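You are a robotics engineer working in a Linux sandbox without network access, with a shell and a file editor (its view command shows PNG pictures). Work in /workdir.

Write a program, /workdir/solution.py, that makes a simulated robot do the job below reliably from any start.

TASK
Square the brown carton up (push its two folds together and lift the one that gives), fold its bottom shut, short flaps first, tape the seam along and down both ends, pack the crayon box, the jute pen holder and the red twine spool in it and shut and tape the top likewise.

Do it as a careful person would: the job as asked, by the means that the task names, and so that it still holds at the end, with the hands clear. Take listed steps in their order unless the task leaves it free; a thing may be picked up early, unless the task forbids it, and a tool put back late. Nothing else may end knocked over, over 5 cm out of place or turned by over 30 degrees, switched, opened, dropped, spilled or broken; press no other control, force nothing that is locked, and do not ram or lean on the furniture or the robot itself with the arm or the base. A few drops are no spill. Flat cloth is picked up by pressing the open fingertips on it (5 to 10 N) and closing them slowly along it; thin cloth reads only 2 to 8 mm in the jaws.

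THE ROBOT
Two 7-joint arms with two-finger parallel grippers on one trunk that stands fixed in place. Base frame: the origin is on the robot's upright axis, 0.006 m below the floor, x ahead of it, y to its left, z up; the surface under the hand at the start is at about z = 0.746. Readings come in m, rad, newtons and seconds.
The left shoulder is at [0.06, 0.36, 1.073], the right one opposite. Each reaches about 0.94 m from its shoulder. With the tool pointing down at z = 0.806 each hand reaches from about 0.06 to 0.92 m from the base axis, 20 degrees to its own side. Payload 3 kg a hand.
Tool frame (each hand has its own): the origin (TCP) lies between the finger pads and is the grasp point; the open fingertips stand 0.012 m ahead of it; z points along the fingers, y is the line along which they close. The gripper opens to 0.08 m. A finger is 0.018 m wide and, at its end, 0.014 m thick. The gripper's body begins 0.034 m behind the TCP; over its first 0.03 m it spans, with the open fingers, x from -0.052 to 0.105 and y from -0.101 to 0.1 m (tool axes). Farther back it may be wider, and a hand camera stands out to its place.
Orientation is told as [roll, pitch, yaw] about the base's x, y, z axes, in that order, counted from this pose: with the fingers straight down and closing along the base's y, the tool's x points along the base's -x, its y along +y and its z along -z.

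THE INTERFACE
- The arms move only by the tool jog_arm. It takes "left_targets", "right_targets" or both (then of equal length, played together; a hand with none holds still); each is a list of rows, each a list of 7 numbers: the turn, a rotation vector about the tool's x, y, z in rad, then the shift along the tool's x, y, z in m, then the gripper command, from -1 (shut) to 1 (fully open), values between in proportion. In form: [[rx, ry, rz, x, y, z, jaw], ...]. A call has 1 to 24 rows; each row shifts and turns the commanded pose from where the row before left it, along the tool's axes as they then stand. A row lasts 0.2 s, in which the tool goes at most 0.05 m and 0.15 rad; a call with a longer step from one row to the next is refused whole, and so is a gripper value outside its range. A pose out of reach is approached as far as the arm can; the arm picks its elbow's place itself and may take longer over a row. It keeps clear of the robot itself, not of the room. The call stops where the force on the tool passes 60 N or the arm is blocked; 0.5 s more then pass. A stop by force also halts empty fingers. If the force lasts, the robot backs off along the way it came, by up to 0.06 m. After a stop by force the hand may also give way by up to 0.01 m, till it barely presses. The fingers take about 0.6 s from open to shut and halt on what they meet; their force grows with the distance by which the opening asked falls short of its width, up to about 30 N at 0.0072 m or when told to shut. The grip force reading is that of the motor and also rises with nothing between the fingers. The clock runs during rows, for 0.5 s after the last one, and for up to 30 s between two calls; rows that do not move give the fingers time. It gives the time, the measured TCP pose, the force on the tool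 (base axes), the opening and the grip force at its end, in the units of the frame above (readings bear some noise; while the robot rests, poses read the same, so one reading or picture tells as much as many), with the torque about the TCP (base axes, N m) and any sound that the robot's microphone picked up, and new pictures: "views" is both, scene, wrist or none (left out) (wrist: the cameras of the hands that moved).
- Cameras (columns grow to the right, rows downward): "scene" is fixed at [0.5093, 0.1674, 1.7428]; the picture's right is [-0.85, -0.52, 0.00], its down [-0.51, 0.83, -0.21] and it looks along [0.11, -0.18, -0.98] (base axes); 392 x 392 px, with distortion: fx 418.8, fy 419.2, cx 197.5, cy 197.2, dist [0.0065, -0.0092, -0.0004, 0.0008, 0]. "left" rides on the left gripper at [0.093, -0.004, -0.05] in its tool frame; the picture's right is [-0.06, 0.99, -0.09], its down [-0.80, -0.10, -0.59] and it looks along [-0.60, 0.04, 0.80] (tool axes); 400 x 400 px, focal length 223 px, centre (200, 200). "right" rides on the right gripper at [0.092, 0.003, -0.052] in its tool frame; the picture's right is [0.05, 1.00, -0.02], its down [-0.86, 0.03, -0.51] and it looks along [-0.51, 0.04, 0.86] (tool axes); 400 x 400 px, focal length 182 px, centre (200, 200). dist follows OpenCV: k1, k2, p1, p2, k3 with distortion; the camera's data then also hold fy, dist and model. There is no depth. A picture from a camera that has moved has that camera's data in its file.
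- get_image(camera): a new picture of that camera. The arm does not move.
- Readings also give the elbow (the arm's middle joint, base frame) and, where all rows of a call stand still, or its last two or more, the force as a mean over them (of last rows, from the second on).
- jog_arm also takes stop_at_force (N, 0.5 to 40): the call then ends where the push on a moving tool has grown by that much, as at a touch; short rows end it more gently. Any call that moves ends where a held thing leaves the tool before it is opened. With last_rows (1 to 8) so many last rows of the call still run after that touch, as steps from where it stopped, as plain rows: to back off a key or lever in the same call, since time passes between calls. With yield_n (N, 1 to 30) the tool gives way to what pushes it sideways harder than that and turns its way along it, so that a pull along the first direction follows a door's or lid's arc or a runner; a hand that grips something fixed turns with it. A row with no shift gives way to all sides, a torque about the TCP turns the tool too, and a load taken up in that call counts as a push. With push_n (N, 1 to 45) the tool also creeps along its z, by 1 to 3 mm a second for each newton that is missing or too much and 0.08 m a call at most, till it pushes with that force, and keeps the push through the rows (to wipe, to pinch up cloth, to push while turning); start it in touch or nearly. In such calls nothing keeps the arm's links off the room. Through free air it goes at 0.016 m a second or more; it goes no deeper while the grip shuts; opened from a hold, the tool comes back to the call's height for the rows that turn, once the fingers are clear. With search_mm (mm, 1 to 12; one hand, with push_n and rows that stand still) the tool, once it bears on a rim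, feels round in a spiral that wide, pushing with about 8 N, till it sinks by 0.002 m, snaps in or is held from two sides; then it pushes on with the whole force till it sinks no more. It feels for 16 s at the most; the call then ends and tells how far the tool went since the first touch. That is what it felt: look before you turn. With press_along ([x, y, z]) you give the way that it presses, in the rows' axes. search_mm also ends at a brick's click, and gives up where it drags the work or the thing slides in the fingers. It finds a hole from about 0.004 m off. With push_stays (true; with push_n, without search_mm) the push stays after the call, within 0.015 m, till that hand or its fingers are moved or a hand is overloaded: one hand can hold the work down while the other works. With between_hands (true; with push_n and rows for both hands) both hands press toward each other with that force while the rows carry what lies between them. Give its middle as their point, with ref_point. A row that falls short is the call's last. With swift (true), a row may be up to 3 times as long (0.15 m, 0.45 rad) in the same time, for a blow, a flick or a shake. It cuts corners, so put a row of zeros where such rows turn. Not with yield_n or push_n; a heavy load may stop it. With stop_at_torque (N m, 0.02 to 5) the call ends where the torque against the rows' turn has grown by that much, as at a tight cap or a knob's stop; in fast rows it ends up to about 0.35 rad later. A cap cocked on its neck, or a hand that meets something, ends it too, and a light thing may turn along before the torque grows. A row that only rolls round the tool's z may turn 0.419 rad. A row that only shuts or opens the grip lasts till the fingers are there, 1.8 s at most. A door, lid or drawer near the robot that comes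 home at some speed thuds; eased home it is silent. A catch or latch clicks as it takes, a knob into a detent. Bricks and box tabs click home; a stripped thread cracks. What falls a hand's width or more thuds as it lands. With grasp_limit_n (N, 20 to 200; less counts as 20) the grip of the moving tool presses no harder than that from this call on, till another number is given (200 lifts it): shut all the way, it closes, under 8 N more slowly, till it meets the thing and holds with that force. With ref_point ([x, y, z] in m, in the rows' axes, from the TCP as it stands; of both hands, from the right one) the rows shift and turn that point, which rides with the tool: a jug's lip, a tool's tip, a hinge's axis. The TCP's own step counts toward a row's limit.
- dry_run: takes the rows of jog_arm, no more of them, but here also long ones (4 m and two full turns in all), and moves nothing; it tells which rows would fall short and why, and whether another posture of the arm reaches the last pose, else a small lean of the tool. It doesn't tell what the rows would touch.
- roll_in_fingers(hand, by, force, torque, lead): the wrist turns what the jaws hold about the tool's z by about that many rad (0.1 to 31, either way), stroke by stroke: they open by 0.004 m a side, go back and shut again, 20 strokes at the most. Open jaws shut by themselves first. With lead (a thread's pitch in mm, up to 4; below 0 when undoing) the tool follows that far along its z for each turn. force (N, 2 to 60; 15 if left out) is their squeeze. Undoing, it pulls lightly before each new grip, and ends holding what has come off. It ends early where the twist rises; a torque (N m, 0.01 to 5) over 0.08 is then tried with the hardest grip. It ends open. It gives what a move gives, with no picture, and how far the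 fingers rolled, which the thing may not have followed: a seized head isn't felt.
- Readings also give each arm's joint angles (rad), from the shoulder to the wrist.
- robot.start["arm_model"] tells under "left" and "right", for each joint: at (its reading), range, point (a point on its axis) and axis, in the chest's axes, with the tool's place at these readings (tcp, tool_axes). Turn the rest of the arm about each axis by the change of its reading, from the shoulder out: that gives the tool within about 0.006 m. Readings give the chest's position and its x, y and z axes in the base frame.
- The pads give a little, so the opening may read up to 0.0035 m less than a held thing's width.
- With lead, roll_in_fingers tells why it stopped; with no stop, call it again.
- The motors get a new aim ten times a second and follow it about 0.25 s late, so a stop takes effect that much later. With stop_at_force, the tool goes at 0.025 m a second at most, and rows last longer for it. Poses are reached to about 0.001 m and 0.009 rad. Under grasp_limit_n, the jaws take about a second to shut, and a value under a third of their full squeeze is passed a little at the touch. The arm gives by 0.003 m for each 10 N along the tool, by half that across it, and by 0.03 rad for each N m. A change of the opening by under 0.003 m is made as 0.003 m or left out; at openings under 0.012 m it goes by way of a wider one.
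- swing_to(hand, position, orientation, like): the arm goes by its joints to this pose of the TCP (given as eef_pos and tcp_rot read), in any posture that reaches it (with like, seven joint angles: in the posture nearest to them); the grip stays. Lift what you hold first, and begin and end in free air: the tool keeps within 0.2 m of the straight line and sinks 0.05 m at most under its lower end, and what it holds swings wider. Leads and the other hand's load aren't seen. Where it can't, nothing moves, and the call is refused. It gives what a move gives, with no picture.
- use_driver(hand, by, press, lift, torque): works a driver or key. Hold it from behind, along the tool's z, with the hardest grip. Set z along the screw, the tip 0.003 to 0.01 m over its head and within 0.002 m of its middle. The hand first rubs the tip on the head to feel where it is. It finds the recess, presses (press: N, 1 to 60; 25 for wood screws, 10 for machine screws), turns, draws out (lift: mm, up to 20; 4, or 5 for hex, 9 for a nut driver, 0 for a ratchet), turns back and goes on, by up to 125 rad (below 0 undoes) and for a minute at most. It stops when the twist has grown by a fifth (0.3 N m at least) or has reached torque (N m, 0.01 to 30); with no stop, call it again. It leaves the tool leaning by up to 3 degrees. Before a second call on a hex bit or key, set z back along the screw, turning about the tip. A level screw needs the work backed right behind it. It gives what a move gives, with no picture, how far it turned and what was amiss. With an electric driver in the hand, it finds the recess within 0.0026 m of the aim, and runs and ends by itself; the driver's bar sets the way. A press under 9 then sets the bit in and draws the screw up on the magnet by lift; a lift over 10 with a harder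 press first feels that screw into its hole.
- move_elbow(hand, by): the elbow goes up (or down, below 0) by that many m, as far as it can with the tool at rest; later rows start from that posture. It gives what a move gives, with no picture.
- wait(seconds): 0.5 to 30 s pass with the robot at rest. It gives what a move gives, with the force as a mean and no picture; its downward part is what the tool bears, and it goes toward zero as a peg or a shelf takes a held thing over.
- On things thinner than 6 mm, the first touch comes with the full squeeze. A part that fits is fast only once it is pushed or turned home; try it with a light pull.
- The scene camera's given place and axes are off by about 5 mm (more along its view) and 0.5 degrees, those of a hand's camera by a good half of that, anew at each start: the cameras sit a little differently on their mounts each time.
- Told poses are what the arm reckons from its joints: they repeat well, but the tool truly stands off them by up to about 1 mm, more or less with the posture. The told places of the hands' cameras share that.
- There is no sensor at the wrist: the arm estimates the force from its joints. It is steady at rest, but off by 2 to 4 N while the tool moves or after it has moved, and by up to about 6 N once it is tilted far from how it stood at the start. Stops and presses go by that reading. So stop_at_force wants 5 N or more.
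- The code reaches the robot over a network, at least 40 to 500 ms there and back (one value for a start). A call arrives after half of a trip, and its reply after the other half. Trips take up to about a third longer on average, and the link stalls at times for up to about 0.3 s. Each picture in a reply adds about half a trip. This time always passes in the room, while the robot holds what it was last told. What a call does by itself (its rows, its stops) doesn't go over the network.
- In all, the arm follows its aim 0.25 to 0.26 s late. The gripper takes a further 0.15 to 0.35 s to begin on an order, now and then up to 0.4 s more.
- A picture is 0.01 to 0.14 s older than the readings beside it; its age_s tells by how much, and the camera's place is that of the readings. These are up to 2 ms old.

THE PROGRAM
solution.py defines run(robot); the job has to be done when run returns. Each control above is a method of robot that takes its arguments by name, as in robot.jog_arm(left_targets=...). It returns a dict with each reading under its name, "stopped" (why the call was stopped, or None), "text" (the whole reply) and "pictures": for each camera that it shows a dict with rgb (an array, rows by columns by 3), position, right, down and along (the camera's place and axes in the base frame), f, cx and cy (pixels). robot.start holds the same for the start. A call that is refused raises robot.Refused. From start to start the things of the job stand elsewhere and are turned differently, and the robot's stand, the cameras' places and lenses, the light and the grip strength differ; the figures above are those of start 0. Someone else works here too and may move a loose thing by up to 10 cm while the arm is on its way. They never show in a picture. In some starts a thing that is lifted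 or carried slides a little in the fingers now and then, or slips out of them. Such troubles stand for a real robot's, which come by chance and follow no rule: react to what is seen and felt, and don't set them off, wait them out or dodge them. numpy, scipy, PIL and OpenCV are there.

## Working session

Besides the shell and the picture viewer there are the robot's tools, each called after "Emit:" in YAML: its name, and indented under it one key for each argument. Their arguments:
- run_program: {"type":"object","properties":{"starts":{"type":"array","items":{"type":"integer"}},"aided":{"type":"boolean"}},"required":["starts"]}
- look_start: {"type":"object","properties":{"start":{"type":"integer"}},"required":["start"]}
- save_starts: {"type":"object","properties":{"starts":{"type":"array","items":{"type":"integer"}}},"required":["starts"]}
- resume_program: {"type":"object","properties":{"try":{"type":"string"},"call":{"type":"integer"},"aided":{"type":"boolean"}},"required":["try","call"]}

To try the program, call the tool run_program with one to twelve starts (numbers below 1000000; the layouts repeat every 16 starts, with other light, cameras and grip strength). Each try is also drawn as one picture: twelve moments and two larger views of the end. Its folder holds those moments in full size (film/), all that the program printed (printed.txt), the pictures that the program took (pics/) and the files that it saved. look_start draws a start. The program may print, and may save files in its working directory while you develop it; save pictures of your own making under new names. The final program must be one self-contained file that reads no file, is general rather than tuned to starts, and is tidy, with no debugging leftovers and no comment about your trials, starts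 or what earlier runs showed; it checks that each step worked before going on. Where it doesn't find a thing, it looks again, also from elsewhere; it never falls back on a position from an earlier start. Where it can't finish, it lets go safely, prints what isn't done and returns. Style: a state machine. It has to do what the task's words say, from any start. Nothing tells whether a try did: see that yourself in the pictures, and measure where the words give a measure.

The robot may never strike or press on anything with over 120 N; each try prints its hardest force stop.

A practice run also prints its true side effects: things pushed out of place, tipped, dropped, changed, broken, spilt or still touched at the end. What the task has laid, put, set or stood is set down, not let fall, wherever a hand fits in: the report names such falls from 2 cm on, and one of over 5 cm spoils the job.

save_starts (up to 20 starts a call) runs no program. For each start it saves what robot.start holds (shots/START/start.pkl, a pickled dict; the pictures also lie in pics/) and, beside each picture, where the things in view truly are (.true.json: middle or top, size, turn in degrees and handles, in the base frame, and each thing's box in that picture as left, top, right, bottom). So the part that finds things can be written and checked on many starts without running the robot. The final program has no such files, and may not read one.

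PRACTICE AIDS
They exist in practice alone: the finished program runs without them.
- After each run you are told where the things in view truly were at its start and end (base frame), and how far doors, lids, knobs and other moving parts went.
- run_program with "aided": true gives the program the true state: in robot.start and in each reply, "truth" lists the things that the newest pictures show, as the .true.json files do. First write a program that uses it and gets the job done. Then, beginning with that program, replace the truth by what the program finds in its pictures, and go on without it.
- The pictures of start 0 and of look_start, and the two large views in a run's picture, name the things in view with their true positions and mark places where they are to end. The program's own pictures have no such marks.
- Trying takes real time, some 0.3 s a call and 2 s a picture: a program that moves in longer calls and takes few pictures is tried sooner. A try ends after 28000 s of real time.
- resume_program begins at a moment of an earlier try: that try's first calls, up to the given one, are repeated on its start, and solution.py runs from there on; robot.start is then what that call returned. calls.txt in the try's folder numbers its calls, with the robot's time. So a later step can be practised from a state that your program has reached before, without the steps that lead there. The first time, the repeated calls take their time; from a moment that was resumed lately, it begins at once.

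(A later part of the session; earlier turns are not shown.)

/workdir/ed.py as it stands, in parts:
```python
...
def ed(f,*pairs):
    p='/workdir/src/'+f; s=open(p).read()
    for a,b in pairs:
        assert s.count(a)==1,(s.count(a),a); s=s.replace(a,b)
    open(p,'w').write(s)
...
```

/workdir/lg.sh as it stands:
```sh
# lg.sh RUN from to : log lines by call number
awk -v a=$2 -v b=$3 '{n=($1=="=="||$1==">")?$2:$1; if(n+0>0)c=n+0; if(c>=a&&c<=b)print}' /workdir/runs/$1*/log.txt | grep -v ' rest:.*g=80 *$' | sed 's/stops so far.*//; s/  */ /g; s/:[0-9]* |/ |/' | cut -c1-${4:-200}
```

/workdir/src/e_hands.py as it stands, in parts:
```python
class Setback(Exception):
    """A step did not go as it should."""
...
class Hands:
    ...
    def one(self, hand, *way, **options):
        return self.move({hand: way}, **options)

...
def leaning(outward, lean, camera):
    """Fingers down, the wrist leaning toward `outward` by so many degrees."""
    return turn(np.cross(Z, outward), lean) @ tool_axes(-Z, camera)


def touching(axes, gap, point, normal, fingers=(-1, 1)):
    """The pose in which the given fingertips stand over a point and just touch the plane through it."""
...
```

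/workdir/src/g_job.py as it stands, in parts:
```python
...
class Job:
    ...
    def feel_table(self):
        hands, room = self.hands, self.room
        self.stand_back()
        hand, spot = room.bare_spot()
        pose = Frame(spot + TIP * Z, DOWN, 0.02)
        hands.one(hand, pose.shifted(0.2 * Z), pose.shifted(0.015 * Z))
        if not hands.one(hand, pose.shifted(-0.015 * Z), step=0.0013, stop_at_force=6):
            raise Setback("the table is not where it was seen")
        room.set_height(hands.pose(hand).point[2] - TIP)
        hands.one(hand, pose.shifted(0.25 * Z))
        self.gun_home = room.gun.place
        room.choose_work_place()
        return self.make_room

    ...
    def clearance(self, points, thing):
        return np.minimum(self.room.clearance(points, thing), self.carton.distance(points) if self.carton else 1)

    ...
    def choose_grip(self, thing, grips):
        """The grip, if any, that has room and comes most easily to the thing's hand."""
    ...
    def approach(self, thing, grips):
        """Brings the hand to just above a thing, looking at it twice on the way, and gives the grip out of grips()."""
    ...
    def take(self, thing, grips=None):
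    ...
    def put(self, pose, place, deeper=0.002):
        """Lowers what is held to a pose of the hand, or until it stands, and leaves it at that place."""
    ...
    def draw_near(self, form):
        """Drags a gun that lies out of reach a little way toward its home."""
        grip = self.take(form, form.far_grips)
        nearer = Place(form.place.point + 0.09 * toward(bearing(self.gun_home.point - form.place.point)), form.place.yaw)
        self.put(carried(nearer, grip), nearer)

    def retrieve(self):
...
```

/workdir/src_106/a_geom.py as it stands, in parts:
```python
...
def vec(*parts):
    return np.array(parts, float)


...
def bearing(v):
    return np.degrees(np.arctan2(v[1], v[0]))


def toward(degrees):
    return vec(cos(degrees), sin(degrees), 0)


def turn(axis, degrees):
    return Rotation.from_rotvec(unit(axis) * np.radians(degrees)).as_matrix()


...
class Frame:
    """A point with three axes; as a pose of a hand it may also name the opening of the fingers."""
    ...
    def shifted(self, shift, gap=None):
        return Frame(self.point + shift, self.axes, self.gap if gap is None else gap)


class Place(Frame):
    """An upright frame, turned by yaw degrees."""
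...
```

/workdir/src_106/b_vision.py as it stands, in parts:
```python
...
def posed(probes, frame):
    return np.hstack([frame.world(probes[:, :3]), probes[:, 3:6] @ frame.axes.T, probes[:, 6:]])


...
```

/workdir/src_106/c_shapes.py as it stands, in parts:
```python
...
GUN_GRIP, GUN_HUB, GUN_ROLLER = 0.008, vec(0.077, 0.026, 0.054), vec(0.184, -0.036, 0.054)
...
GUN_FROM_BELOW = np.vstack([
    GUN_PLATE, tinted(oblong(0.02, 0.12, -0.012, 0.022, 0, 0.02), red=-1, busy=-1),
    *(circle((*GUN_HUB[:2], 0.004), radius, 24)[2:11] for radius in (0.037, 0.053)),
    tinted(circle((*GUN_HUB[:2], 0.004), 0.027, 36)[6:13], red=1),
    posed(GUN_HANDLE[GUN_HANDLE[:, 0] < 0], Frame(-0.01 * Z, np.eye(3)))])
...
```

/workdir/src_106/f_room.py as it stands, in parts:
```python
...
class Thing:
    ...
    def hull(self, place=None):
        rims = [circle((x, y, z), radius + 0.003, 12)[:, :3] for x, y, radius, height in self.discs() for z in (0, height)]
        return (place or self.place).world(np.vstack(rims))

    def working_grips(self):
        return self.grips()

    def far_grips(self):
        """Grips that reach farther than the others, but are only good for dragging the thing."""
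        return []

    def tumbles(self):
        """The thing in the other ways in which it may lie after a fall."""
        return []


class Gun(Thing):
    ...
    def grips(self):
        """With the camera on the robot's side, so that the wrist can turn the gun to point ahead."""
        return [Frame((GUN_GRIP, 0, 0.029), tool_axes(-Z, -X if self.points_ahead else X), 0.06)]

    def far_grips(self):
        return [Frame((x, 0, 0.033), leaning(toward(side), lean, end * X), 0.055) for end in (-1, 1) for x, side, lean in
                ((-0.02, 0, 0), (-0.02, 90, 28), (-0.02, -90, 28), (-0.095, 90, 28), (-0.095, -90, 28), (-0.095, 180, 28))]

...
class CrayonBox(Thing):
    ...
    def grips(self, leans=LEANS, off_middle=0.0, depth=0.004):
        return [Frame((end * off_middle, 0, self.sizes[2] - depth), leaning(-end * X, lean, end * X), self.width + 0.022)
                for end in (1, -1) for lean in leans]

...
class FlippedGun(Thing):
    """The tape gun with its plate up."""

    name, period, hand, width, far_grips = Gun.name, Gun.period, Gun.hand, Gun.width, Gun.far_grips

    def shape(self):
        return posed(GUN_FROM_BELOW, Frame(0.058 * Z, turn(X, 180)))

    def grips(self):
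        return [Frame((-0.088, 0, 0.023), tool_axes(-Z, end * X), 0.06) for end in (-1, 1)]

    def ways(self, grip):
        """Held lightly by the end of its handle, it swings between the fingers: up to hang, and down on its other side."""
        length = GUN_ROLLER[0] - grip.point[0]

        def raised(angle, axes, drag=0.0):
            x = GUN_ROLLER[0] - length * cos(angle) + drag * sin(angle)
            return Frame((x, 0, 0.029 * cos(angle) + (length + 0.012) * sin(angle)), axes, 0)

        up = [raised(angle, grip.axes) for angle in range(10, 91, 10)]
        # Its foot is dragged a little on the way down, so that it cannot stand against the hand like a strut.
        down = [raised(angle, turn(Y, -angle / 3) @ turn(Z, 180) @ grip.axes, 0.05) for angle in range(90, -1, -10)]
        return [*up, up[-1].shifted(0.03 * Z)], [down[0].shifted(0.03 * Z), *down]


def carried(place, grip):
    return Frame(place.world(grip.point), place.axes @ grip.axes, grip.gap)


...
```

```bash
cd /workdir && sed -i 's/step=0.0013, stop_at_force=6/step=0.0006, stop_at_force=6/' src/g_job.py; bash lg.sh 107_start131 566 592 190 | cut -c1-200; grep -n "^GUN" -A3 src/c_shapes.py | head -40; grep "choose_work" runs/107_start131/log.txt; grep "> 9 find tape" runs/107_start131/log.txt; ls runs/107_start131/p58*.pkl; cat gd.sh
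```

```text
 566 lay_strip | r 388,40,965 e=-2,2,-2 r=2 F=-6,6,-5 g=22 T=1.45 snap gun:420,37,947/-8/t90
 567 lay_strip | r 361,44,965 F=3,4,-5 g=22 T=0.43 gun:393,40,949/-8/t90
 568 leave_seam | l 546,258,966 F=1,1,1 g=60 
 569 tape | r 583,-264,1098 e=-99,-25,51 r=88 F=3,3,-1 g=0 thud row 16 (right hand): the held thing left the tool; the comma 
!! tape: stopped in row 16 (right hand): the held thing left the tool; the commanded pose is now the measured one
 570 let_go | l 545,259,966 F=2,2,0 g=60 
 571 let_go | r 583,-264,1097 F=3,3,-1 g=0 
== 571 recover t=1139 BB=90 FB=90 LB=90 RB=90 BT=90 FT=90 LT=90 RT=92 LW=88 wall:573,-64,792/0 holder:577,-20,796/-92
 > 576 fitted 0.33 along 579,12,737/-8.6 (90, 90, 90, 90) skew -2 moved -2,1 err -2,0
== 576 retrieve t=1146 BB=90 FB=90 LB=90 RB=90 BT=90 FT=90 LT=90 RT=92 LW=88
 577 make_way | l 350,270,1080 F=2,0,1 g=80 
 578 look_down | r 591,-262,1048 F=0,-1,2 g=80 gun:899,-208,766/125
 580 look_down | r 590,-261,1047 F=0,-1,0 g=80 
 > 581 find tape gun 0.11 568,-86,737/-11.2
 > 581 find tape gun 0.10 392,-327,737/98.9
 > 581 find tape gun 0.10 444,-371,737/-176.2
 > 581 find tape gun 0.10 693,-163,737/-108.3
 > 581 find tape gun 0.12 422,-146,737/-172.5
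 582 stand_back | l 401,220,1140 F=1,1,-1 g=80 | r 400,-220,1140 F=2,0,-1 g=80 
 > 585 find tape gun 0.49 938,-228,737/127.0
 > 585 find tape gun 0.23 954,-223,737/112.5
 > 585 find tape gun 0.24 887,-170,737/50.6
 > 585 find tape gun 0.13 520,-472,737/-184.2
 > 585 find tape gun 0.26 879,-188,737/-143.0
 586 make_way | l 350,270,1080 F=2,0,2 g=80 
 587 look_down | r 730,-249,1048 F=0,-1,1 g=80 
 589 look_down | r 731,-249,1048 F=1,-2,0 g=80 
 > 590 find tape gun 0.58 937,-230,737/127.0
 > 590 find tape gun 0.30 948,-230,737/112.0
 > 590 find tape gun 0.31 981,-404,737/200.6
 > 590 find tape gun 0.22 882,-275,737/278.0
 > 590 find tape gun 0.31 1064,-361,737/31.9
 > 590 hunt Gun 937,-230,737/127.0
 591 make_way | l 350,270,1080 F=2,1,-1 g=80 
!! retrieve: the tape gun is out of reach
 592 retrace | l 350,270,1080 F=2,1,-1 g=80 
19:GUN_GRIP, GUN_HUB, GUN_ROLLER = 0.008, vec(0.077, 0.026, 0.054), vec(0.184, -0.036, 0.054)
20:GUN_PLATE = edges([(0.185, -0.032, 0), (0.177, -0.044, 0), (0.008, -0.016, 0), (0.005, 0.038, 0), (0.104, 0.039, 0)], 0.015, True)
21:GUN_HANDLE = np.vstack([
22-    edges([(0.02, 0.011, 0.036), (-0.109, 0.011, 0.036), (-0.109, -0.011, 0.036), (0.02, -0.011, 0.036)], 0.015),
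23-    tinted(edges([(-0.1, 0, 0.036), (0.015, 0, 0.036)], 0.012), red=1),
24-    tinted(edges([(-0.01, 0.04, 0.03), (-0.13, 0.04, 0.03), (-0.13, -0.04, 0.03), (0.02, -0.04, 0.03)], 0.04), red=-1)])
25:GUN = np.vstack([circle(GUN_HUB, 0.037, 18), circle(GUN_HUB, 0.053, 12), circle(GUN_ROLLER, 0.01, 4),
26-                 tinted(circle(GUN_HUB, 0.025, 8), red=1), GUN_HANDLE])
27:GUN_FROM_BELOW = np.vstack([
28-    GUN_PLATE, tinted(oblong(0.02, 0.12, -0.012, 0.022, 0, 0.02), red=-1, busy=-1),
29-    *(circle((*GUN_HUB[:2], 0.004), radius, 24)[2:11] for radius in (0.037, 0.053)),
30-    tinted(circle((*GUN_HUB[:2], 0.004), 0.027, 36)[6:13], red=1),
  > 29 choose_work_place work 580,10,737/-8.0 flat 670,126,737/34.5 table 448,66,737/5.6 leaflet 907,-24,737/12.6
  > 9 find tape gun 0.58 676,-235,738/-37.1
runs/107_start131/p581.pkl
runs/107_start131/p583.pkl
runs/107_start131/p584.pkl
runs/107_start131/p585.pkl
runs/107_start131/p588.pkl
for n in $(seq 0 15); do (OMP_NUM_THREADS=1 python3 gdrop.py $n 20 > /tmp/gd$n.txt 2>&1) & done; wait; cat /tmp/gd*.txt | awk '{k=$3; t[k]++; if($0~/FAIL/) f[k]++} END{for(k in t) print k,t[k],f[k]}'
cat /tmp/gd*.txt | sed 's/ lwall=-143@make_way:3 lsill=-36@make_way:3//' | grep -E "FAIL|@" | sed 's/the tape gun is//; s/retrieve://; s/  */ /g; s/ parks/ p/; s/ setbacks/ s/; s/form //' | sort -k2,2 -s | cut -c1-100
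```

```bash
cd /workdir && python3 - <<'E'
from ed import *
ed('f_room.py',
('''    def tumbles(self):
        """The thing in the other ways in which it may lie after a fall."""
''','''    def presses(self):
        """Poses with the fingertips on the thing's top, which reach farther still."""
        return []

    def tumbles(self):
        """The thing in the other ways in which it may lie after a fall."""
'''),
('''    def working_grips(self):
        return self.grips() if self.points_ahead else []
''','''    def presses(self):
        return [touching(leaning(toward(side), 45, -toward(side)), 0.02, vec(GUN_HUB[0], 0, 0.057), Z) for side in range(0, 360, 15)]

    def working_grips(self):
        return self.grips() if self.points_ahead else []
'''),
('''    name, period, hand, width, far_grips = Gun.name, Gun.period, Gun.hand, Gun.width, Gun.far_grips
''','''    name, period, hand, width, far_grips, presses = Gun.name, Gun.period, Gun.hand, Gun.width, Gun.far_grips, Gun.presses
'''))
ed('g_job.py',
('''        """Drags a gun that lies out of reach a little way toward its home."""
        grip = self.take(form, form.far_grips)
        nearer = Place(form.place.point + 0.09 * toward(bearing(self.gun_home.point - form.place.point)), form.place.yaw)
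        self.put(carried(nearer, grip), nearer)
''','''        """Drags a gun that lies out of reach a little way toward its home: by its handle, or else under the fingertips."""
        hands, hand = self.hands, form.hand
        grip = self.take(form, form.far_grips) if self.choose_grip(form, form.far_grips()) else self.approach(form, form.presses)
        pull = 0.09 * toward(bearing(self.gun_home.point - form.place.point))
        nearer = Place(form.place.point + pull, form.place.yaw)
        if self.held:
            return self.put(carried(nearer, grip), nearer)
        hands.one(hand, carried(form.place, grip).shifted(0.012 * Z), step=0.01)
        if not hands.one(hand, hands.aim[hand].shifted(-0.022 * Z), step=0.001, stop_at_force=6):
            raise Setback(f"the fingertips did not meet the {form.name}")
        pose = hands.pose(hand).shifted(-0.004 * Z, grip.gap)
        hands.one(hand, pose, pose.shifted(pull), pose.shifted(pull + 0.02 * Z), step=0.006)
        hands.one(hand, pose.shifted(pull + 0.2 * Z))
        form.place = nearer
'''))
E
python3 build.py from=runs/107_start131/s576_retrieve.pkl
```

```text
runs/107_start131/s576_retrieve.pkl
```

Emit:
resume_program:
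  try: "107_start131"
  call: 576
  aided: true

```text
start 131: the program ran to its end; ended at 1323 s after 99 calls; force stops 0; side effects: none; picture: runs/109_start131/film.png
truly, at the start (base frame, m): brown carton middle [0.631, 0.188, 0.739], turned -56.0 degrees; crayon box middle [0.754, 0.366, 0.748], turned -105.0 degrees; brown carton inside top [0.592, 0.161, 0.815], turned -56.0 degrees; jute pen holder middle [0.522, 0.391, 0.77], turned -63.0 degrees; red twine spool middle [0.594, 0.473, 0.758], turned 173.0 degrees; brown carton left bottom flap middle [0.539, 0.167, 0.745], turned to 0.0 degrees (shut 90.0, open 0.0); brown carton left wall middle [0.611, 0.217, 0.745], turned to 2.0 degrees (shut 90.0, open 0.0); brown carton front bottom flap middle [0.555, 0.136, 0.739], turned to 0.0 degrees (shut 90.0, open 0.0); brown carton left top flap middle [0.683, 0.266, 0.745], turned to 0.0 degrees (shut 90.0, open 0.0); brown carton back bottom flap middle [0.64, 0.012, 0.748], turned to 0.0 degrees (shut 90.0, open 0.0); brown carton front top flap middle [0.706, 0.239, 0.739], turned to 0.0 degrees (shut 90.0, open 0.0); brown carton right bottom flap middle [0.663, -0.014, 0.741], turned to -0.0 degrees (shut 90.0, open 0.0)
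truly, at the end (base frame, m): brown carton middle [0.576, 0.09, 0.792], turned -14.0 degrees; red tape gun middle [0.718, -0.246, 0.766], turned -37.0 degrees; brown carton right top flap middle [0.632, -0.004, 0.84], turned to 91.6 degrees (shut 90.0, open 0.0); brown carton back top flap middle [0.555, -0.024, 0.845], turned to 90.3 degrees (shut 90.0, open 0.0); brown carton back wall middle [0.546, -0.061, 0.792], turned to 92.5 degrees (shut 90.0, open 0.0); brown carton right wall middle [0.67, -0.012, 0.792], turned to 87.5 degrees (shut 90.0, open 0.0); brown carton front top flap middle [0.567, 0.053, 0.845], turned to 90.4 degrees (shut 90.0, open 0.0); brown carton left top flap middle [0.49, 0.034, 0.841], turned to 90.5 degrees (shut 90.0, open 0.0); brown carton left wall middle [0.452, 0.041, 0.792], turned to 87.5 degrees (shut 90.0, open 0.0); carton leaflet middle [1.0, -0.005, 0.869], turned -78.0 degrees
truly, parts that move: brown carton left bottom flap turns from 90 (shut) to 0 (open) degrees: 0 at the start, 0 to 166.3 on the way, 89.7 at the end; brown carton left wall turns from 90 (shut) to 0 (open) degrees: 2 at the start, 2 to 97.2 on the way, 87.5 at the end; brown carton front bottom flap turns from 90 (shut) to 0 (open) degrees: 0 at the start, -1.3 to 90.3 on the way, 90 at the end; brown carton left top flap turns from 90 (shut) to 0 (open) degrees: 0 at the start, 0 to 170.6 on the way, 90.5 at the end; brown carton back bottom flap turns from 90 (shut) to 0 (open) degrees: 0 at the start, -1.2 to 90.4 on the way, 90 at the end; brown carton front top flap turns from 90 (shut) to 0 (open) degrees: 0 at the start, -96.5 to 90.4 on the way, 90.4 at the end; brown carton right bottom flap turns from 90 (shut) to 0 (open) degrees: -0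 at the start, -0 to 172 on the way, 89.7 at the end; brown carton back wall turns from 90 (shut) to 0 (open) degrees: 178 at the start, 82.8 to 178 on the way, 92.5 at the end
```

```bash
cd /workdir && bash lg.sh 109_start131 590 720 170 | grep -v "> .* find\|polish\|look_down\|make_way\|stand_back\|rest " | head -60
```

```text
 > 590 hunt Gun 930,-238,737/120.9
 593 approach | r 885,-166,1029 F=-1,0,0 g=20 T=0.03 
 595 approach | r 884,-166,939 F=-1,0,2 g=20 T=0.11 
 597 approach | r 886,-162,859 F=0,1,-1 g=20 T=0.05 
 599 draw_near | r 886,-163,822 F=0,1,2 g=20 T=-0.02 
 600 draw_near | r 886,-163,810 e=0,1,11 r=0 F=-2,0,2 g=20 T=0.10 row 16 (right hand): changed by as much as was asked; the co 
 601 draw_near | r 796,-164,825 F=0,0,-1 g=20 T=0.19 gun:812,-208,766/127
 602 draw_near | r 795,-165,1004 F=0,0,0 g=20 T=0.00 
== 602 retrieve t=1196 BB=90 FB=90 LB=90 RB=90 BT=90 FT=90 LT=90 RT=92 LW=88
 > 607 hunt Gun 852,-229,737/128.4
 611 approach | r 863,-246,988 F=0,0,1 g=55 
 613 approach | r 865,-245,901 F=0,2,2 g=55 
 615 approach | r 863,-247,820 F=0,2,2 g=55 
 617 take | r 864,-246,771 F=1,2,1 g=55 
 618 take | r 864,-247,776 e=0,-2,5 r=1 F=0,0,7 g=30 gun:814,-207,768/128/t5
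 619 put | r 773,-248,791 F=1,2,2 g=25 T=0.16 carton:576,90,792/-14/t90 wall:546,-61,792/0 gun:724,-207,777/128/t17
 620 put | r 774,-250,788 e=0,-2,20 r=1 F=1,1,4 g=25 T=0.28 row 5 (right hand): changed by as much as was asked; the com 
 621 put | r 773,-249,788 F=1,2,2 g=39 gun:733,-200,766/126
 622 put | r 741,-271,857 e=-3,1,-1 r=1 F=1,0,0 g=39 
 623 put | r 737,-272,1058 e=-7,0,-1 r=1 F=1,1,0 g=39 
== 623 retrieve t=1230 BB=90 FB=90 LB=90 RB=90 BT=90 FT=90 LT=90 RT=92 LW=88
 > 628 hunt Gun 771,-222,737/127.0
 633 approach | r 761,-215,986 e=-5,1,0 r=1 F=0,-1,-1 g=60 
 635 approach | r 766,-216,897 F=-1,-1,2 g=60 
 637 approach | r 767,-217,816 F=1,0,2 g=60 
 639 take | r 767,-216,766 F=1,0,2 g=60 
 640 take | r 766,-216,767 F=1,0,2 g=22 T=0.01 
 641 park | r 719,-383,916 F=1,1,-2 g=22 T=0.15 gun:720,-346,915/61
 642 put | r 720,-384,788 F=0,-1,3 g=22 T=-0.14 gun:721,-346,766/61
 643 put | r 720,-384,788 e=2,-1,23 r=0 F=0,-1,-2 g=22 T=-0.10 row 3 (right hand): changed by as much as was asked; the com 
 644 put | r 720,-384,788 F=1,-1,0 g=36 
 645 put | r 719,-382,988 F=0,0,0 g=36 
== 645 recover t=1267 BB=90 FB=90 LB=90 RB=90 BT=90 FT=90 LT=90 RT=92 LW=88
 > 650 fitted 0.33 along 558,15,737/-14.2 (90, 90, 90, 90) skew -3 moved -21,0 err -3,1
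== 650 check_tape t=1272 BB=90 FB=90 LB=90 RB=90 BT=90 FT=90 LT=90 RT=92 LW=88
 > 660 fitted 0.32 along 559,15,737/-14.2 (90, 90, 90, 90) skew -3 moved 2,0 err -2,0
 > 660 tape_contrast 42,41,39,39,36,37,36,35,36,36,37,37,36,25,25
== 660 tidy_up t=1292 BB=90 FB=90 LB=90 RB=90 BT=90 FT=90 LT=90 RT=92 LW=88
 663 approach | r 718,-384,986 F=0,-2,0 g=60 
 665 approach | r 718,-384,897 F=-1,-1,1 g=60 
 667 approach | r 719,-384,817 F=1,0,1 g=60 
 669 take | r 720,-384,768 F=0,0,2 g=60 
 670 take | r 720,-384,768 F=1,0,1 g=22 T=-0.09 
 671 park | r 682,-239,852 F=0,-2,-4 g=22 T=0.10 gun:719,-246,850/-37
 672 put | r 682,-239,787 F=1,0,-4 g=22 T=-0.06 gun:719,-246,785/-37
 673 put | r 682,-240,768 e=0,-1,3 r=0 F=3,0,2 g=22 T=-0.10 gun:719,-246,766/-37
 674 put | r 681,-240,768 e=0,-1,3 r=0 F=1,1,0 g=36 
 675 put | r 682,-239,965 F=0,-2,0 g=36 
!! Done.
== end 675 BB=90 FB=90 LB=90 RB=90 BT=90 FT=90 LT=90 RT=92 LW=88
```

```bash
cd /workdir && python3 - <<'E'
from ed import *
ed('f_room.py',
('''        return posed(GUN_FROM_BELOW, Frame(0.058 * Z, turn(X, 180)))
''','''        return posed(GUN_FROM_BELOW, Frame(0.058 * Z, turn(X, 180)))

    def discs(self):
        return [(x, -y, radius, height) for x, y, radius, height in Gun().discs()]
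'''))
ed('g_job.py',
('''        pull = 0.09 * toward(bearing(self.gun_home.point - form.place.point))
        nearer = Place(form.place.point + pull, form.place.yaw)
''','''        homeward = bearing(self.gun_home.point - form.place.point)
        pull = max((0.09 * toward(homeward + off) for off in (0, -25, 25, -50, 50)),
                   key=lambda shift: min(0.02, *self.clearance(form.hull() + shift, form)))
        nearer = Place(form.place.point + pull, form.place.yaw)
'''))
E
python3 build.py
```

```text
(no output)
```

Emit:
run_program:
  starts: [137,142,143,144,145,146,147,148,149,154,155,200]

```text
start 137: the program ran to its end; ended at 862 s after 440 calls; force stops 0; side effects: none; picture: runs/110_start137/film.png
truly, at the start (base frame, m): brown carton middle [0.494, -0.051, 0.743], turned -87.0 degrees; crayon box middle [0.675, 0.24, 0.754], turned -153.0 degrees; brown carton inside top [0.447, -0.053, 0.82], turned -87.0 degrees; jute pen holder middle [0.54, 0.223, 0.777], turned 162.0 degrees; red twine spool middle [0.486, 0.124, 0.763], turned -13.0 degrees; carton leaflet middle [0.833, -0.125, 0.874], turned -95.0 degrees; brown carton back top flap middle [0.594, -0.195, 0.752], turned to 0.0 degrees (shut 90.0, open 0.0); brown carton right top flap middle [0.592, -0.23, 0.746], turned to -0.0 degrees (shut 90.0, open 0.0); brown carton back wall middle [0.503, -0.2, 0.752], turned to 178.0 degrees (shut 90.0, open 0.0); brown carton front top flap middle [0.585, -0.045, 0.743], turned to 0.0 degrees (shut 90.0, open 0.0); brown carton right wall middle [0.505, -0.236, 0.746], turned to 2.0 degrees (shut 90.0, open 0.0); brown carton left top flap middle [0.579, -0.01, 0.75], turned to 0.0 degrees (shut 90.0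, open 0.0); red tape gun middle [0.536, -0.422, 0.77], turned 64.0 degrees; brown carton left wall middle [0.492, -0.016, 0.75], turned to 2.0 degrees (shut 90.0, open 0.0); brown carton back bottom flap middle [0.412, -0.206, 0.752], turned to 0.0 degrees (shut 90.0, open 0.0); brown carton right bottom flap middle [0.417, -0.24, 0.746], turned to -0.0 degrees (shut 90.0, open 0.0)
truly, at the end (base frame, m): brown carton middle [0.458, 0.122, 0.796], turned -4.0 degrees; brown carton left top flap middle [0.383, 0.052, 0.845], turned to 90.4 degrees (shut 90.0, open 0.0); brown carton front top flap middle [0.455, 0.084, 0.849], turned to 90.4 degrees (shut 90.0, open 0.0); brown carton back top flap middle [0.457, 0.006, 0.849], turned to 90.3 degrees (shut 90.0, open 0.0); brown carton left wall middle [0.344, 0.052, 0.796], turned to 87.4 degrees (shut 90.0, open 0.0); brown carton back wall middle [0.454, -0.032, 0.796], turned to 92.6 degrees (shut 90.0, open 0.0); brown carton right top flap middle [0.53, 0.039, 0.845], turned to 91.0 degrees (shut 90.0, open 0.0); brown carton right wall middle [0.568, 0.038, 0.796], turned to 87.4 degrees (shut 90.0, open 0.0)
truly, parts that move: brown carton back top flap turns from 90 (shut) to 0 (open) degrees: 0 at the start, -97.8 to 90.3 on the way, 90.3 at the end; brown carton right top flap turns from 90 (shut) to 0 (open) degrees: -0 at the start, -0 to 172 on the way, 91 at the end; brown carton back wall turns from 90 (shut) to 0 (open) degrees: 178 at the start, 86.1 to 178 on the way, 92.6 at the end; brown carton front top flap turns from 90 (shut) to 0 (open) degrees: 0 at the start, -98 to 90.4 on the way, 90.4 at the end; brown carton right wall turns from 90 (shut) to 0 (open) degrees: 2 at the start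, 2 to 93.9 on the way, 87.4 at the end; brown carton left top flap turns from 90 (shut) to 0 (open) degrees: 0 at the start, 0 to 171.3 on the way, 90.4 at the end; brown carton left wall turns from 90 (shut) to 0 (open) degrees: 2 at the start, 2 to 93.9 on the way, 87.4 at the end; brown carton back bottom flap turns from 90 (shut) to 0 (open) degrees: 0 at the start, -0.9 to 90.3 on the way, 90 at the end

start 142: the program ran to its end; ended at 800 s after 435 calls; force stops 0; side effects: none; picture: runs/110_start142/film.png
truly, at the start (base frame, m): brown carton middle [0.571, 0.155, 0.741], turned -36.0 degrees; crayon box middle [0.637, 0.43, 0.751], turned 94.0 degrees; brown carton inside top [0.543, 0.117, 0.818], turned -36.0 degrees; jute pen holder middle [0.413, 0.312, 0.776], turned -19.0 degrees; red twine spool middle [0.508, 0.423, 0.761], turned -61.0 degrees; brown carton front bottom flap middle [0.517, 0.081, 0.741], turned to 0.0 degrees (shut 90.0, open 0.0); brown carton left bottom flap middle [0.491, 0.105, 0.747], turned to 0.0 degrees (shut 90.0, open 0.0); brown carton back bottom flap middle [0.638, -0.008, 0.75], turned to 0.0 degrees (shut 90.0, open 0.0); brown carton right bottom flap middle [0.668, -0.025, 0.744], turned to -0.0 degrees (shut 90.0, open 0.0); brown carton left wall middle [0.542, 0.175, 0.747], turned to 2.0 degrees (shut 90.0, open 0.0); brown carton back wall middle [0.692, 0.066, 0.75], turned to 178.0 degrees (shut 90.0, open 0.0); red tape gun middle [0.578, -0.313, 0.768], turned 56.0 degrees; brown carton left top flap middle [0.594, 0.246, 0.747], turned to 0.0 degrees (shut 90.0, open 0.0); brown carton front top flap middle [0.625, 0.228, 0.741], turned to 0.0 degrees (shut 90.0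, open 0.0); brown carton back top flap middle [0.746, 0.14, 0.75], turned to 0.0 degrees (shut 90.0, open 0.0)
truly, at the end (base frame, m): brown carton middle [0.523, 0.097, 0.794], turned 0.0 degrees; brown carton left top flap middle [0.452, 0.022, 0.843], turned to 90.6 degrees (shut 90.0, open 0.0); brown carton front top flap middle [0.523, 0.059, 0.847], turned to 90.3 degrees (shut 90.0, open 0.0); brown carton back top flap middle [0.529, -0.018, 0.847], turned to 90.3 degrees (shut 90.0, open 0.0); brown carton left wall middle [0.414, 0.021, 0.794], turned to 87.4 degrees (shut 90.0, open 0.0); brown carton back wall middle [0.529, -0.057, 0.794], turned to 92.6 degrees (shut 90.0, open 0.0); red tape gun middle [0.579, -0.312, 0.768], turned 57.0 degrees
truly, parts that move: brown carton front bottom flap turns from 90 (shut) to 0 (open) degrees: 0 at the start, -0.1 to 90.3 on the way, 90 at the end; brown carton left bottom flap turns from 90 (shut) to 0 (open) degrees: 0 at the start, 0 to 168.3 on the way, 89.7 at the end; brown carton back bottom flap turns from 90 (shut) to 0 (open) degrees: 0 at the start, -0.1 to 90.3 on the way, 90 at the end; brown carton right bottom flap turns from 90 (shut) to 0 (open) degrees: -0 at the start, -0 to 169.9 on the way, 89.8 at the end; brown carton left wall turns from 90 (shut) to 0 (open) degrees: 2 at the start, 2 to 100.9 on the way, 87.4 at the end; brown carton back wall turns from 90 (shut) to 0 (open) degrees: 178 at the start, 79.1 to 178 on the way, 92.6 at the end; brown carton left top flap turns from 90 (shut) to 0 (open) degrees: 0 at the start, 0 to 168.6 on the way, 90.6 at the end; brown carton front top flap turns from 90 (shut) to 0 (open) degrees: 0 at the start, -97.2 to 90.4 on the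 way, 90.3 at the end

start 143: the program ran to its end; ended at 932 s after 456 calls; force stops 0; side effects: none; picture: runs/110_start143/film.png
truly, at the start (base frame, m): brown carton middle [0.633, 0.046, 0.734], turned -106.0 degrees; crayon box middle [0.828, 0.285, 0.743], turned 17.0 degrees; brown carton inside top [0.588, 0.058, 0.811], turned -106.0 degrees; jute pen holder middle [0.645, 0.431, 0.768], turned -83.0 degrees; red twine spool middle [0.587, 0.243, 0.754], turned 166.0 degrees; brown carton back bottom flap middle [0.505, -0.074, 0.743], turned to 0.0 degrees (shut 90.0, open 0.0); brown carton front bottom flap middle [0.545, 0.07, 0.734], turned to 0.0 degrees (shut 90.0, open 0.0); brown carton back wall middle [0.593, -0.099, 0.743], turned to 178.0 degrees (shut 90.0, open 0.0); brown carton left bottom flap middle [0.559, 0.103, 0.741], turned to 0.0 degrees (shut 90.0, open 0.0); brown carton right wall middle [0.583, -0.133, 0.737], turned to 2.0 degrees (shut 90.0, open 0.0); brown carton left wall middle [0.643, 0.079, 0.741], turned to 2.0 degrees (shut 90.0, open 0.0); brown carton back top flap middle [0.68, -0.124, 0.743], turned to 0.0 degrees (shut 90.0, open 0.0); brown carton front top flap middle [0.721, 0.021, 0.734], turned to 0.0 degrees (shut 90.0, open 0.0)
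truly, at the end (base frame, m): brown carton middle [0.602, 0.076, 0.787], turned -10.0 degrees; brown carton left top flap middle [0.52, 0.014, 0.836], turned to 90.6 degrees (shut 90.0, open 0.0); brown carton front top flap middle [0.595, 0.038, 0.84], turned to 90.4 degrees (shut 90.0, open 0.0); brown carton back top flap middle [0.589, -0.039, 0.84], turned to 90.3 degrees (shut 90.0, open 0.0); brown carton left wall middle [0.482, 0.018, 0.787], turned to 87.5 degrees (shut 90.0, open 0.0); brown carton back wall middle [0.583, -0.076, 0.787], turned to 92.5 degrees (shut 90.0, open 0.0); red tape gun middle [0.708, -0.289, 0.761], turned 13.0 degrees
truly, parts that move: brown carton back bottom flap turns from 90 (shut) to 0 (open) degrees: 0 at the start, -0.3 to 90.3 on the way, 90 at the end; brown carton front bottom flap turns from 90 (shut) to 0 (open) degrees: 0 at the start, 0 to 90.3 on the way, 90 at the end; brown carton back wall turns from 90 (shut) to 0 (open) degrees: 178 at the start, 86.7 to 178 on the way, 92.5 at the end; brown carton left bottom flap turns from 90 (shut) to 0 (open) degrees: 0 at the start, 0 to 169.1 on the way, 89.7 at the end; brown carton right wall turns from 90 (shut) to 0 (open) degrees: 2 at the start, 2 to 93.3 on the way, 87.5 at the end; brown carton left wall turns from 90 (shut) to 0 (open) degrees: 2 at the start, 2 to 93.3 on the way, 87.5 at the end; brown carton back top flap turns from 90 (shut) to 0 (open) degrees: 0 at the start, -96.4 to 90.4 on the way, 90.3 at the end; brown carton front top flap turns from 90 (shut) to 0 (open) degrees: 0 at the start, -96.6 to 90.4 on the way, 90.4 at the end

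start 144: the program ran to its end; ended at 854 s after 457 calls; force stops 0; side effects: none; picture: runs/110_start144/film.png
truly, at the start (base frame, m): brown carton middle [0.586, -0.062, 0.749], turned -90.0 degrees; crayon box middle [0.729, 0.243, 0.759], turned 90.0 degrees; brown carton inside top [0.539, -0.062, 0.826], turned -90.0 degrees; jute pen holder middle [0.517, 0.197, 0.781], turned 66.0 degrees; red twine spool middle [0.627, 0.295, 0.768], turned -64.0 degrees; brown carton back wall middle [0.587, -0.212, 0.757], turned to 178.0 degrees (shut 90.0, open 0.0); brown carton back top flap middle [0.679, -0.211, 0.757], turned to 0.0 degrees (shut 90.0, open 0.0); brown carton back bottom flap middle [0.496, -0.212, 0.757], turned to 0.2 degrees (shut 90.0, open 0.0); brown carton front top flap middle [0.678, -0.061, 0.749], turned to 0.0 degrees (shut 90.0, open 0.0); red tape gun middle [0.582, -0.392, 0.775], turned -57.0 degrees; brown carton left wall middle [0.586, -0.027, 0.755], turned to 2.0 degrees (shut 90.0, open 0.0); brown carton left top flap middle [0.673, -0.026, 0.755], turned to 0.0 degrees (shut 90.0, open 0.0); brown carton left bottom flap middle [0.499, -0.027, 0.755], turned to 0.0 degrees (shut 90.0, open 0.0); brown carton front bottom flap middle [0.495, -0.062, 0.749], turned to 0.0 degrees (shut 90.0, open 0.0); carton leaflet middle [0.947, -0.091, 0.879], turned -113.0 degrees
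truly, at the end (base frame, m): brown carton middle [0.552, 0.078, 0.801], turned -4.0 degrees; brown carton left top flap middle [0.477, 0.008, 0.851], turned to 90.1 degrees (shut 90.0, open 0.0); brown carton front top flap middle [0.55, 0.039, 0.854], turned to 90.3 degrees (shut 90.0, open 0.0); brown carton back top flap middle [0.551, -0.038, 0.854], turned to 90.3 degrees (shut 90.0, open 0.0); brown carton left wall middle [0.439, 0.009, 0.801], turned to 87.5 degrees (shut 90.0, open 0.0); brown carton back wall middle [0.548, -0.076, 0.801], turned to 92.5 degrees (shut 90.0, open 0.0); brown carton right top flap middle [0.624, -0.006, 0.851], turned to 90.2 degrees (shut 90.0, open 0.0); brown carton right wall middle [0.662, -0.007, 0.801], turned to 87.5 degrees (shut 90.0, open 0.0); red tape gun middle [0.582, -0.39, 0.775], turned -57.0 degrees
truly, parts that move: brown carton back wall turns from 90 (shut) to 0 (open) degrees: 178 at the start, 85.1 to 178 on the way, 92.5 at the end; brown carton back top flap turns from 90 (shut) to 0 (open) degrees: 0 at the start, -97.5 to 90.3 on the way, 90.3 at the end; brown carton back bottom flap turns from 90 (shut) to 0 (open) degrees: 0.2 at the start, 0 to 90.3 on the way, 90 at the end; brown carton front top flap turns from 90 (shut) to 0 (open) degrees: 0 at the start, -98.3 to 90.3 on the way, 90.3 at the end; brown carton left wall turns from 90 (shut) to 0 (open) degrees: 2 at the start, 2 to 94.9 on the way, 87.5 at the end; brown carton left top flap turns from 90 (shut) to 0 (open) degrees: 0 at the start, 0 to 169.4 on the way, 90.1 at the end; brown carton left bottom flap turns from 90 (shut) to 0 (open) degrees: 0 at the start, 0 to 172 on the way, 89.7 at the end; brown carton front bottom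 flap turns from 90 (shut) to 0 (open) degrees: 0 at the start, 0 to 90.4 on the way, 90 at the end

start 145: the program ran to its end; ended at 342 s after 159 calls; force stops 0; side effects: none; picture: runs/110_start145/film.png
truly, at the start (base frame, m): brown carton middle [0.614, 0.016, 0.749], turned -86.0 degrees; crayon box middle [0.757, 0.284, 0.76], turned -97.0 degrees; brown carton inside top [0.567, 0.013, 0.825], turned -86.0 degrees; jute pen holder middle [0.503, 0.285, 0.783], turned 88.0 degrees; red twine spool middle [0.667, 0.366, 0.768], turned -141.0 degrees; brown carton back wall middle [0.625, -0.133, 0.758], turned to 178.0 degrees (shut 90.0, open 0.0); brown carton back bottom flap middle [0.534, -0.14, 0.758], turned to 0.0 degrees (shut 90.0, open 0.0); brown carton back top flap middle [0.716, -0.127, 0.758], turned to 0.0 degrees (shut 90.0, open 0.0); brown carton left wall middle [0.611, 0.051, 0.755], turned to 2.0 degrees (shut 90.0, open 0.0); brown carton front bottom flap middle [0.523, 0.01, 0.749], turned to 0.0 degrees (shut 90.0, open 0.0); brown carton front top flap middle [0.705, 0.023, 0.749], turned to 0.0 degrees (shut 90.0, open 0.0); brown carton left bottom flap middle [0.524, 0.045, 0.755], turned to 0.0 degrees (shut 90.0, open 0.0); brown carton left top flap middle [0.699, 0.058, 0.755], turned to 0.0 degrees (shut 90.0, open 0.0); red tape gun middle [0.602, -0.341, 0.776], turned -38.0 degrees; carton leaflet middle [0.928, -0.021, 0.88], turned -90.0 degrees
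truly, at the end (base frame, m): brown carton middle [0.614, 0.016, 0.749], turned -86.0 degrees; crayon box middle [0.757, 0.284, 0.76], turned -97.0 degrees; brown carton inside top [0.567, 0.013, 0.825], turned -86.0 degrees; jute pen holder middle [0.503, 0.285, 0.783], turned 88.0 degrees; red twine spool middle [0.667, 0.366, 0.768], turned -141.0 degrees; red tape gun middle [0.602, -0.341, 0.776], turned -38.0 degrees; brown carton right bottom flap middle [0.54, -0.174, 0.751], turned to -0.0 degrees (shut 90.0, open 0.0); brown carton right wall middle [0.627, -0.168, 0.751], turned to 2.0 degrees (shut 90.0, open 0.0); brown carton back bottom flap middle [0.534, -0.14, 0.758], turned to 0.0 degrees (shut 90.0, open 0.0); brown carton back wall middle [0.625, -0.133, 0.758], turned to 178.0 degrees (shut 90.0, open 0.0); brown carton right top flap middle [0.714, -0.162, 0.751], turned to -0.0 degrees (shut 90.0, open 0.0); brown carton back top flap middle [0.716, -0.127, 0.758], turned to 0.0 degrees (shut 90.0, open 0.0); brown carton left bottom flap middle [0.524, 0.045, 0.755], turned to 0.0 degrees (shut 90.0, open 0.0)
truly, parts that move: brown carton back wall turns from 90 (shut) to 0 (open) degrees: 178 at the start, 178 to 178 on the way, 178 at the end; brown carton back bottom flap turns from 90 (shut) to 0 (open) degrees: 0 at the start, 0 to 0 on the way, 0 at the end; brown carton back top flap turns from 90 (shut) to 0 (open) degrees: 0 at the start, 0 to 0 on the way, 0 at the end; brown carton left wall turns from 90 (shut) to 0 (open) degrees: 2 at the start, 2 to 2 on the way, 2 at the end; brown carton front bottom flap turns from 90 (shut) to 0 (open) degrees: 0 at the start, 0 to 0 on the way, 0 at the end; brown carton front top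 flap turns from 90 (shut) to 0 (open) degrees: 0 at the start, 0 to 0 on the way, 0 at the end; brown carton left bottom flap turns from 90 (shut) to 0 (open) degrees: 0 at the start, 0 to 0 on the way, 0 at the end; brown carton left top flap turns from 90 (shut) to 0 (open) degrees: 0 at the start, 0 to 0 on the way, 0 at the end

start 146: the program ran to its end; ended at 944 s after 498 calls; force stops 0; side effects: none; picture: runs/110_start146/film.png
truly, at the start (base frame, m): brown carton middle [0.585, -0.027, 0.739], turned -109.0 degrees; crayon box middle [0.727, 0.205, 0.749], turned -14.0 degrees; brown carton inside top [0.54, -0.012, 0.815], turned -109.0 degrees; jute pen holder middle [0.5, 0.183, 0.771], turned -106.0 degrees; red twine spool middle [0.597, 0.23, 0.759], turned -38.0 degrees; brown carton back top flap middle [0.623, -0.199, 0.748], turned to 0.0 degrees (shut 90.0, open 0.0); brown carton right top flap middle [0.608, -0.231, 0.741], turned to -0.0 degrees (shut 90.0, open 0.0); brown carton back wall middle [0.536, -0.169, 0.748], turned to 178.0 degrees (shut 90.0, open 0.0); brown carton right wall middle [0.525, -0.203, 0.741], turned to 2.0 degrees (shut 90.0, open 0.0); red tape gun middle [0.556, -0.422, 0.766], turned -11.0 degrees; brown carton front top flap middle [0.671, -0.057, 0.739], turned to 0.0 degrees (shut 90.0, open 0.0); brown carton left bottom flap middle [0.513, 0.034, 0.745], turned to 0.0 degrees (shut 90.0, open 0.0); carton leaflet middle [0.928, -0.128, 0.87], turned -97.0 degrees; brown carton left top flap middle [0.679, -0.022, 0.745], turned to 0.0 degrees (shut 90.0, open 0.0); brown carton back bottom flap middle [0.45, -0.14, 0.748], turned to 0.0 degrees (shut 90.0, open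 0.0); brown carton right bottom flap middle [0.442, -0.174, 0.741], turned to -0.0 degrees (shut 90.0, open 0.0)
truly, at the end (base frame, m): brown carton middle [0.552, 0.08, 0.792], turned -4.0 degrees; brown carton left top flap middle [0.476, 0.01, 0.841], turned to 90.4 degrees (shut 90.0, open 0.0); brown carton front top flap middle [0.549, 0.042, 0.845], turned to 90.4 degrees (shut 90.0, open 0.0); brown carton back top flap middle [0.549, -0.036, 0.845], turned to 90.3 degrees (shut 90.0, open 0.0); brown carton left wall middle [0.438, 0.011, 0.792], turned to 87.5 degrees (shut 90.0, open 0.0); brown carton back wall middle [0.546, -0.074, 0.792], turned to 92.5 degrees (shut 90.0, open 0.0); brown carton right top flap middle [0.622, -0.004, 0.84], turned to 91.0 degrees (shut 90.0, open 0.0); brown carton right wall middle [0.661, -0.006, 0.792], turned to 87.5 degrees (shut 90.0, open 0.0); red tape gun middle [0.555, -0.421, 0.766], turned -10.0 degrees
truly, parts that move: brown carton back top flap turns from 90 (shut) to 0 (open) degrees: 0 at the start, -96.6 to 90.4 on the way, 90.3 at the end; brown carton right top flap turns from 90 (shut) to 0 (open) degrees: -0 at the start, -0 to 172 on the way, 91 at the end; brown carton back wall turns from 90 (shut) to 0 (open) degrees: 178 at the start, 84.8 to 178 on the way, 92.5 at the end; brown carton right wall turns from 90 (shut) to 0 (open) degrees: 2 at the start, 2 to 95.2 on the way, 87.5 at the end; brown carton front top flap turns from 90 (shut) to 0 (open) degrees: 0 at the start, -97.1 to 90.4 on the way, 90.4 at the end; brown carton left bottom flap turns from 90 (shut) to 0 (open) degrees: 0 at the start, 0 to 167 on the way, 89.7 at the end; brown carton left top flap turns from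 90 (shut) to 0 (open) degrees: 0 at the start, 0 to 170.2 on the way, 90.4 at the end; brown carton back bottom flap turns from 90 (shut) to 0 (open) degrees: 0 at the start, 0 to 90.3 on the way, 90 at the end

start 147: the program ran to its end; ended at 812 s after 421 calls; force stops 0; side effects: none; picture: runs/110_start147/film.png
truly, at the start (base frame, m): brown carton middle [0.631, 0.188, 0.739], turned -56.0 degrees; crayon box middle [0.754, 0.366, 0.748], turned -105.0 degrees; brown carton inside top [0.592, 0.161, 0.815], turned -56.0 degrees; jute pen holder middle [0.522, 0.391, 0.77], turned -63.0 degrees; red twine spool middle [0.594, 0.473, 0.758], turned 172.0 degrees; brown carton back bottom flap middle [0.64, 0.012, 0.748], turned to 0.0 degrees (shut 90.0, open 0.0); brown carton front bottom flap middle [0.555, 0.136, 0.739], turned to 0.0 degrees (shut 90.0, open 0.0); brown carton left bottom flap middle [0.539, 0.167, 0.745], turned to 0.0 degrees (shut 90.0, open 0.0); brown carton right bottom flap middle [0.663, -0.014, 0.741], turned to -0.0 degrees (shut 90.0, open 0.0); brown carton left wall middle [0.611, 0.217, 0.745], turned to 2.0 degrees (shut 90.0, open 0.0)
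truly, at the end (base frame, m): brown carton middle [0.589, 0.081, 0.792], turned -8.0 degrees; brown carton left top flap middle [0.509, 0.016, 0.841], turned to 90.2 degrees (shut 90.0, open 0.0); brown carton front top flap middle [0.583, 0.043, 0.845], turned to 90.4 degrees (shut 90.0, open 0.0); brown carton back top flap middle [0.579, -0.034, 0.845], turned to 90.3 degrees (shut 90.0, open 0.0); brown carton left wall middle [0.471, 0.019, 0.792], turned to 87.5 degrees (shut 90.0, open 0.0); brown carton back wall middle [0.574, -0.072, 0.792], turned to 92.5 degrees (shut 90.0, open 0.0); brown carton right top flap middle [0.654, -0.007, 0.84], turned to 90.7 degrees (shut 90.0, open 0.0); brown carton right wall middle [0.692, -0.011, 0.792], turned to 87.5 degrees (shut 90.0, open 0.0)
truly, parts that move: brown carton back bottom flap turns from 90 (shut) to 0 (open) degrees: 0 at the start, 0 to 90.4 on the way, 90 at the end; brown carton front bottom flap turns from 90 (shut) to 0 (open) degrees: 0 at the start, 0 to 90.3 on the way, 90 at the end; brown carton left bottom flap turns from 90 (shut) to 0 (open) degrees: 0 at the start, 0 to 170 on the way, 89.7 at the end; brown carton right bottom flap turns from 90 (shut) to 0 (open) degrees: -0 at the start, -0 to 172 on the way, 89.7 at the end; brown carton left wall turns from 90 (shut) to 0 (open) degrees: 2 at the start, 2 to 93.2 on the way, 87.5 at the end; brown carton left top flap turns from 90 (shut) to 0 (open) degrees: 0 at the start, 0 to 170.5 on the way, 90.2 at the end; brown carton back wall turns from 90 (shut) to 0 (open) degrees: 178 at the start, 86.8 to 178 on the way, 92.5 at the end; brown carton front top flap turns from 90 (shut) to 0 (open) degrees: 0 at the start, -96.8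 to 90.4 on the way, 90.4 at the end

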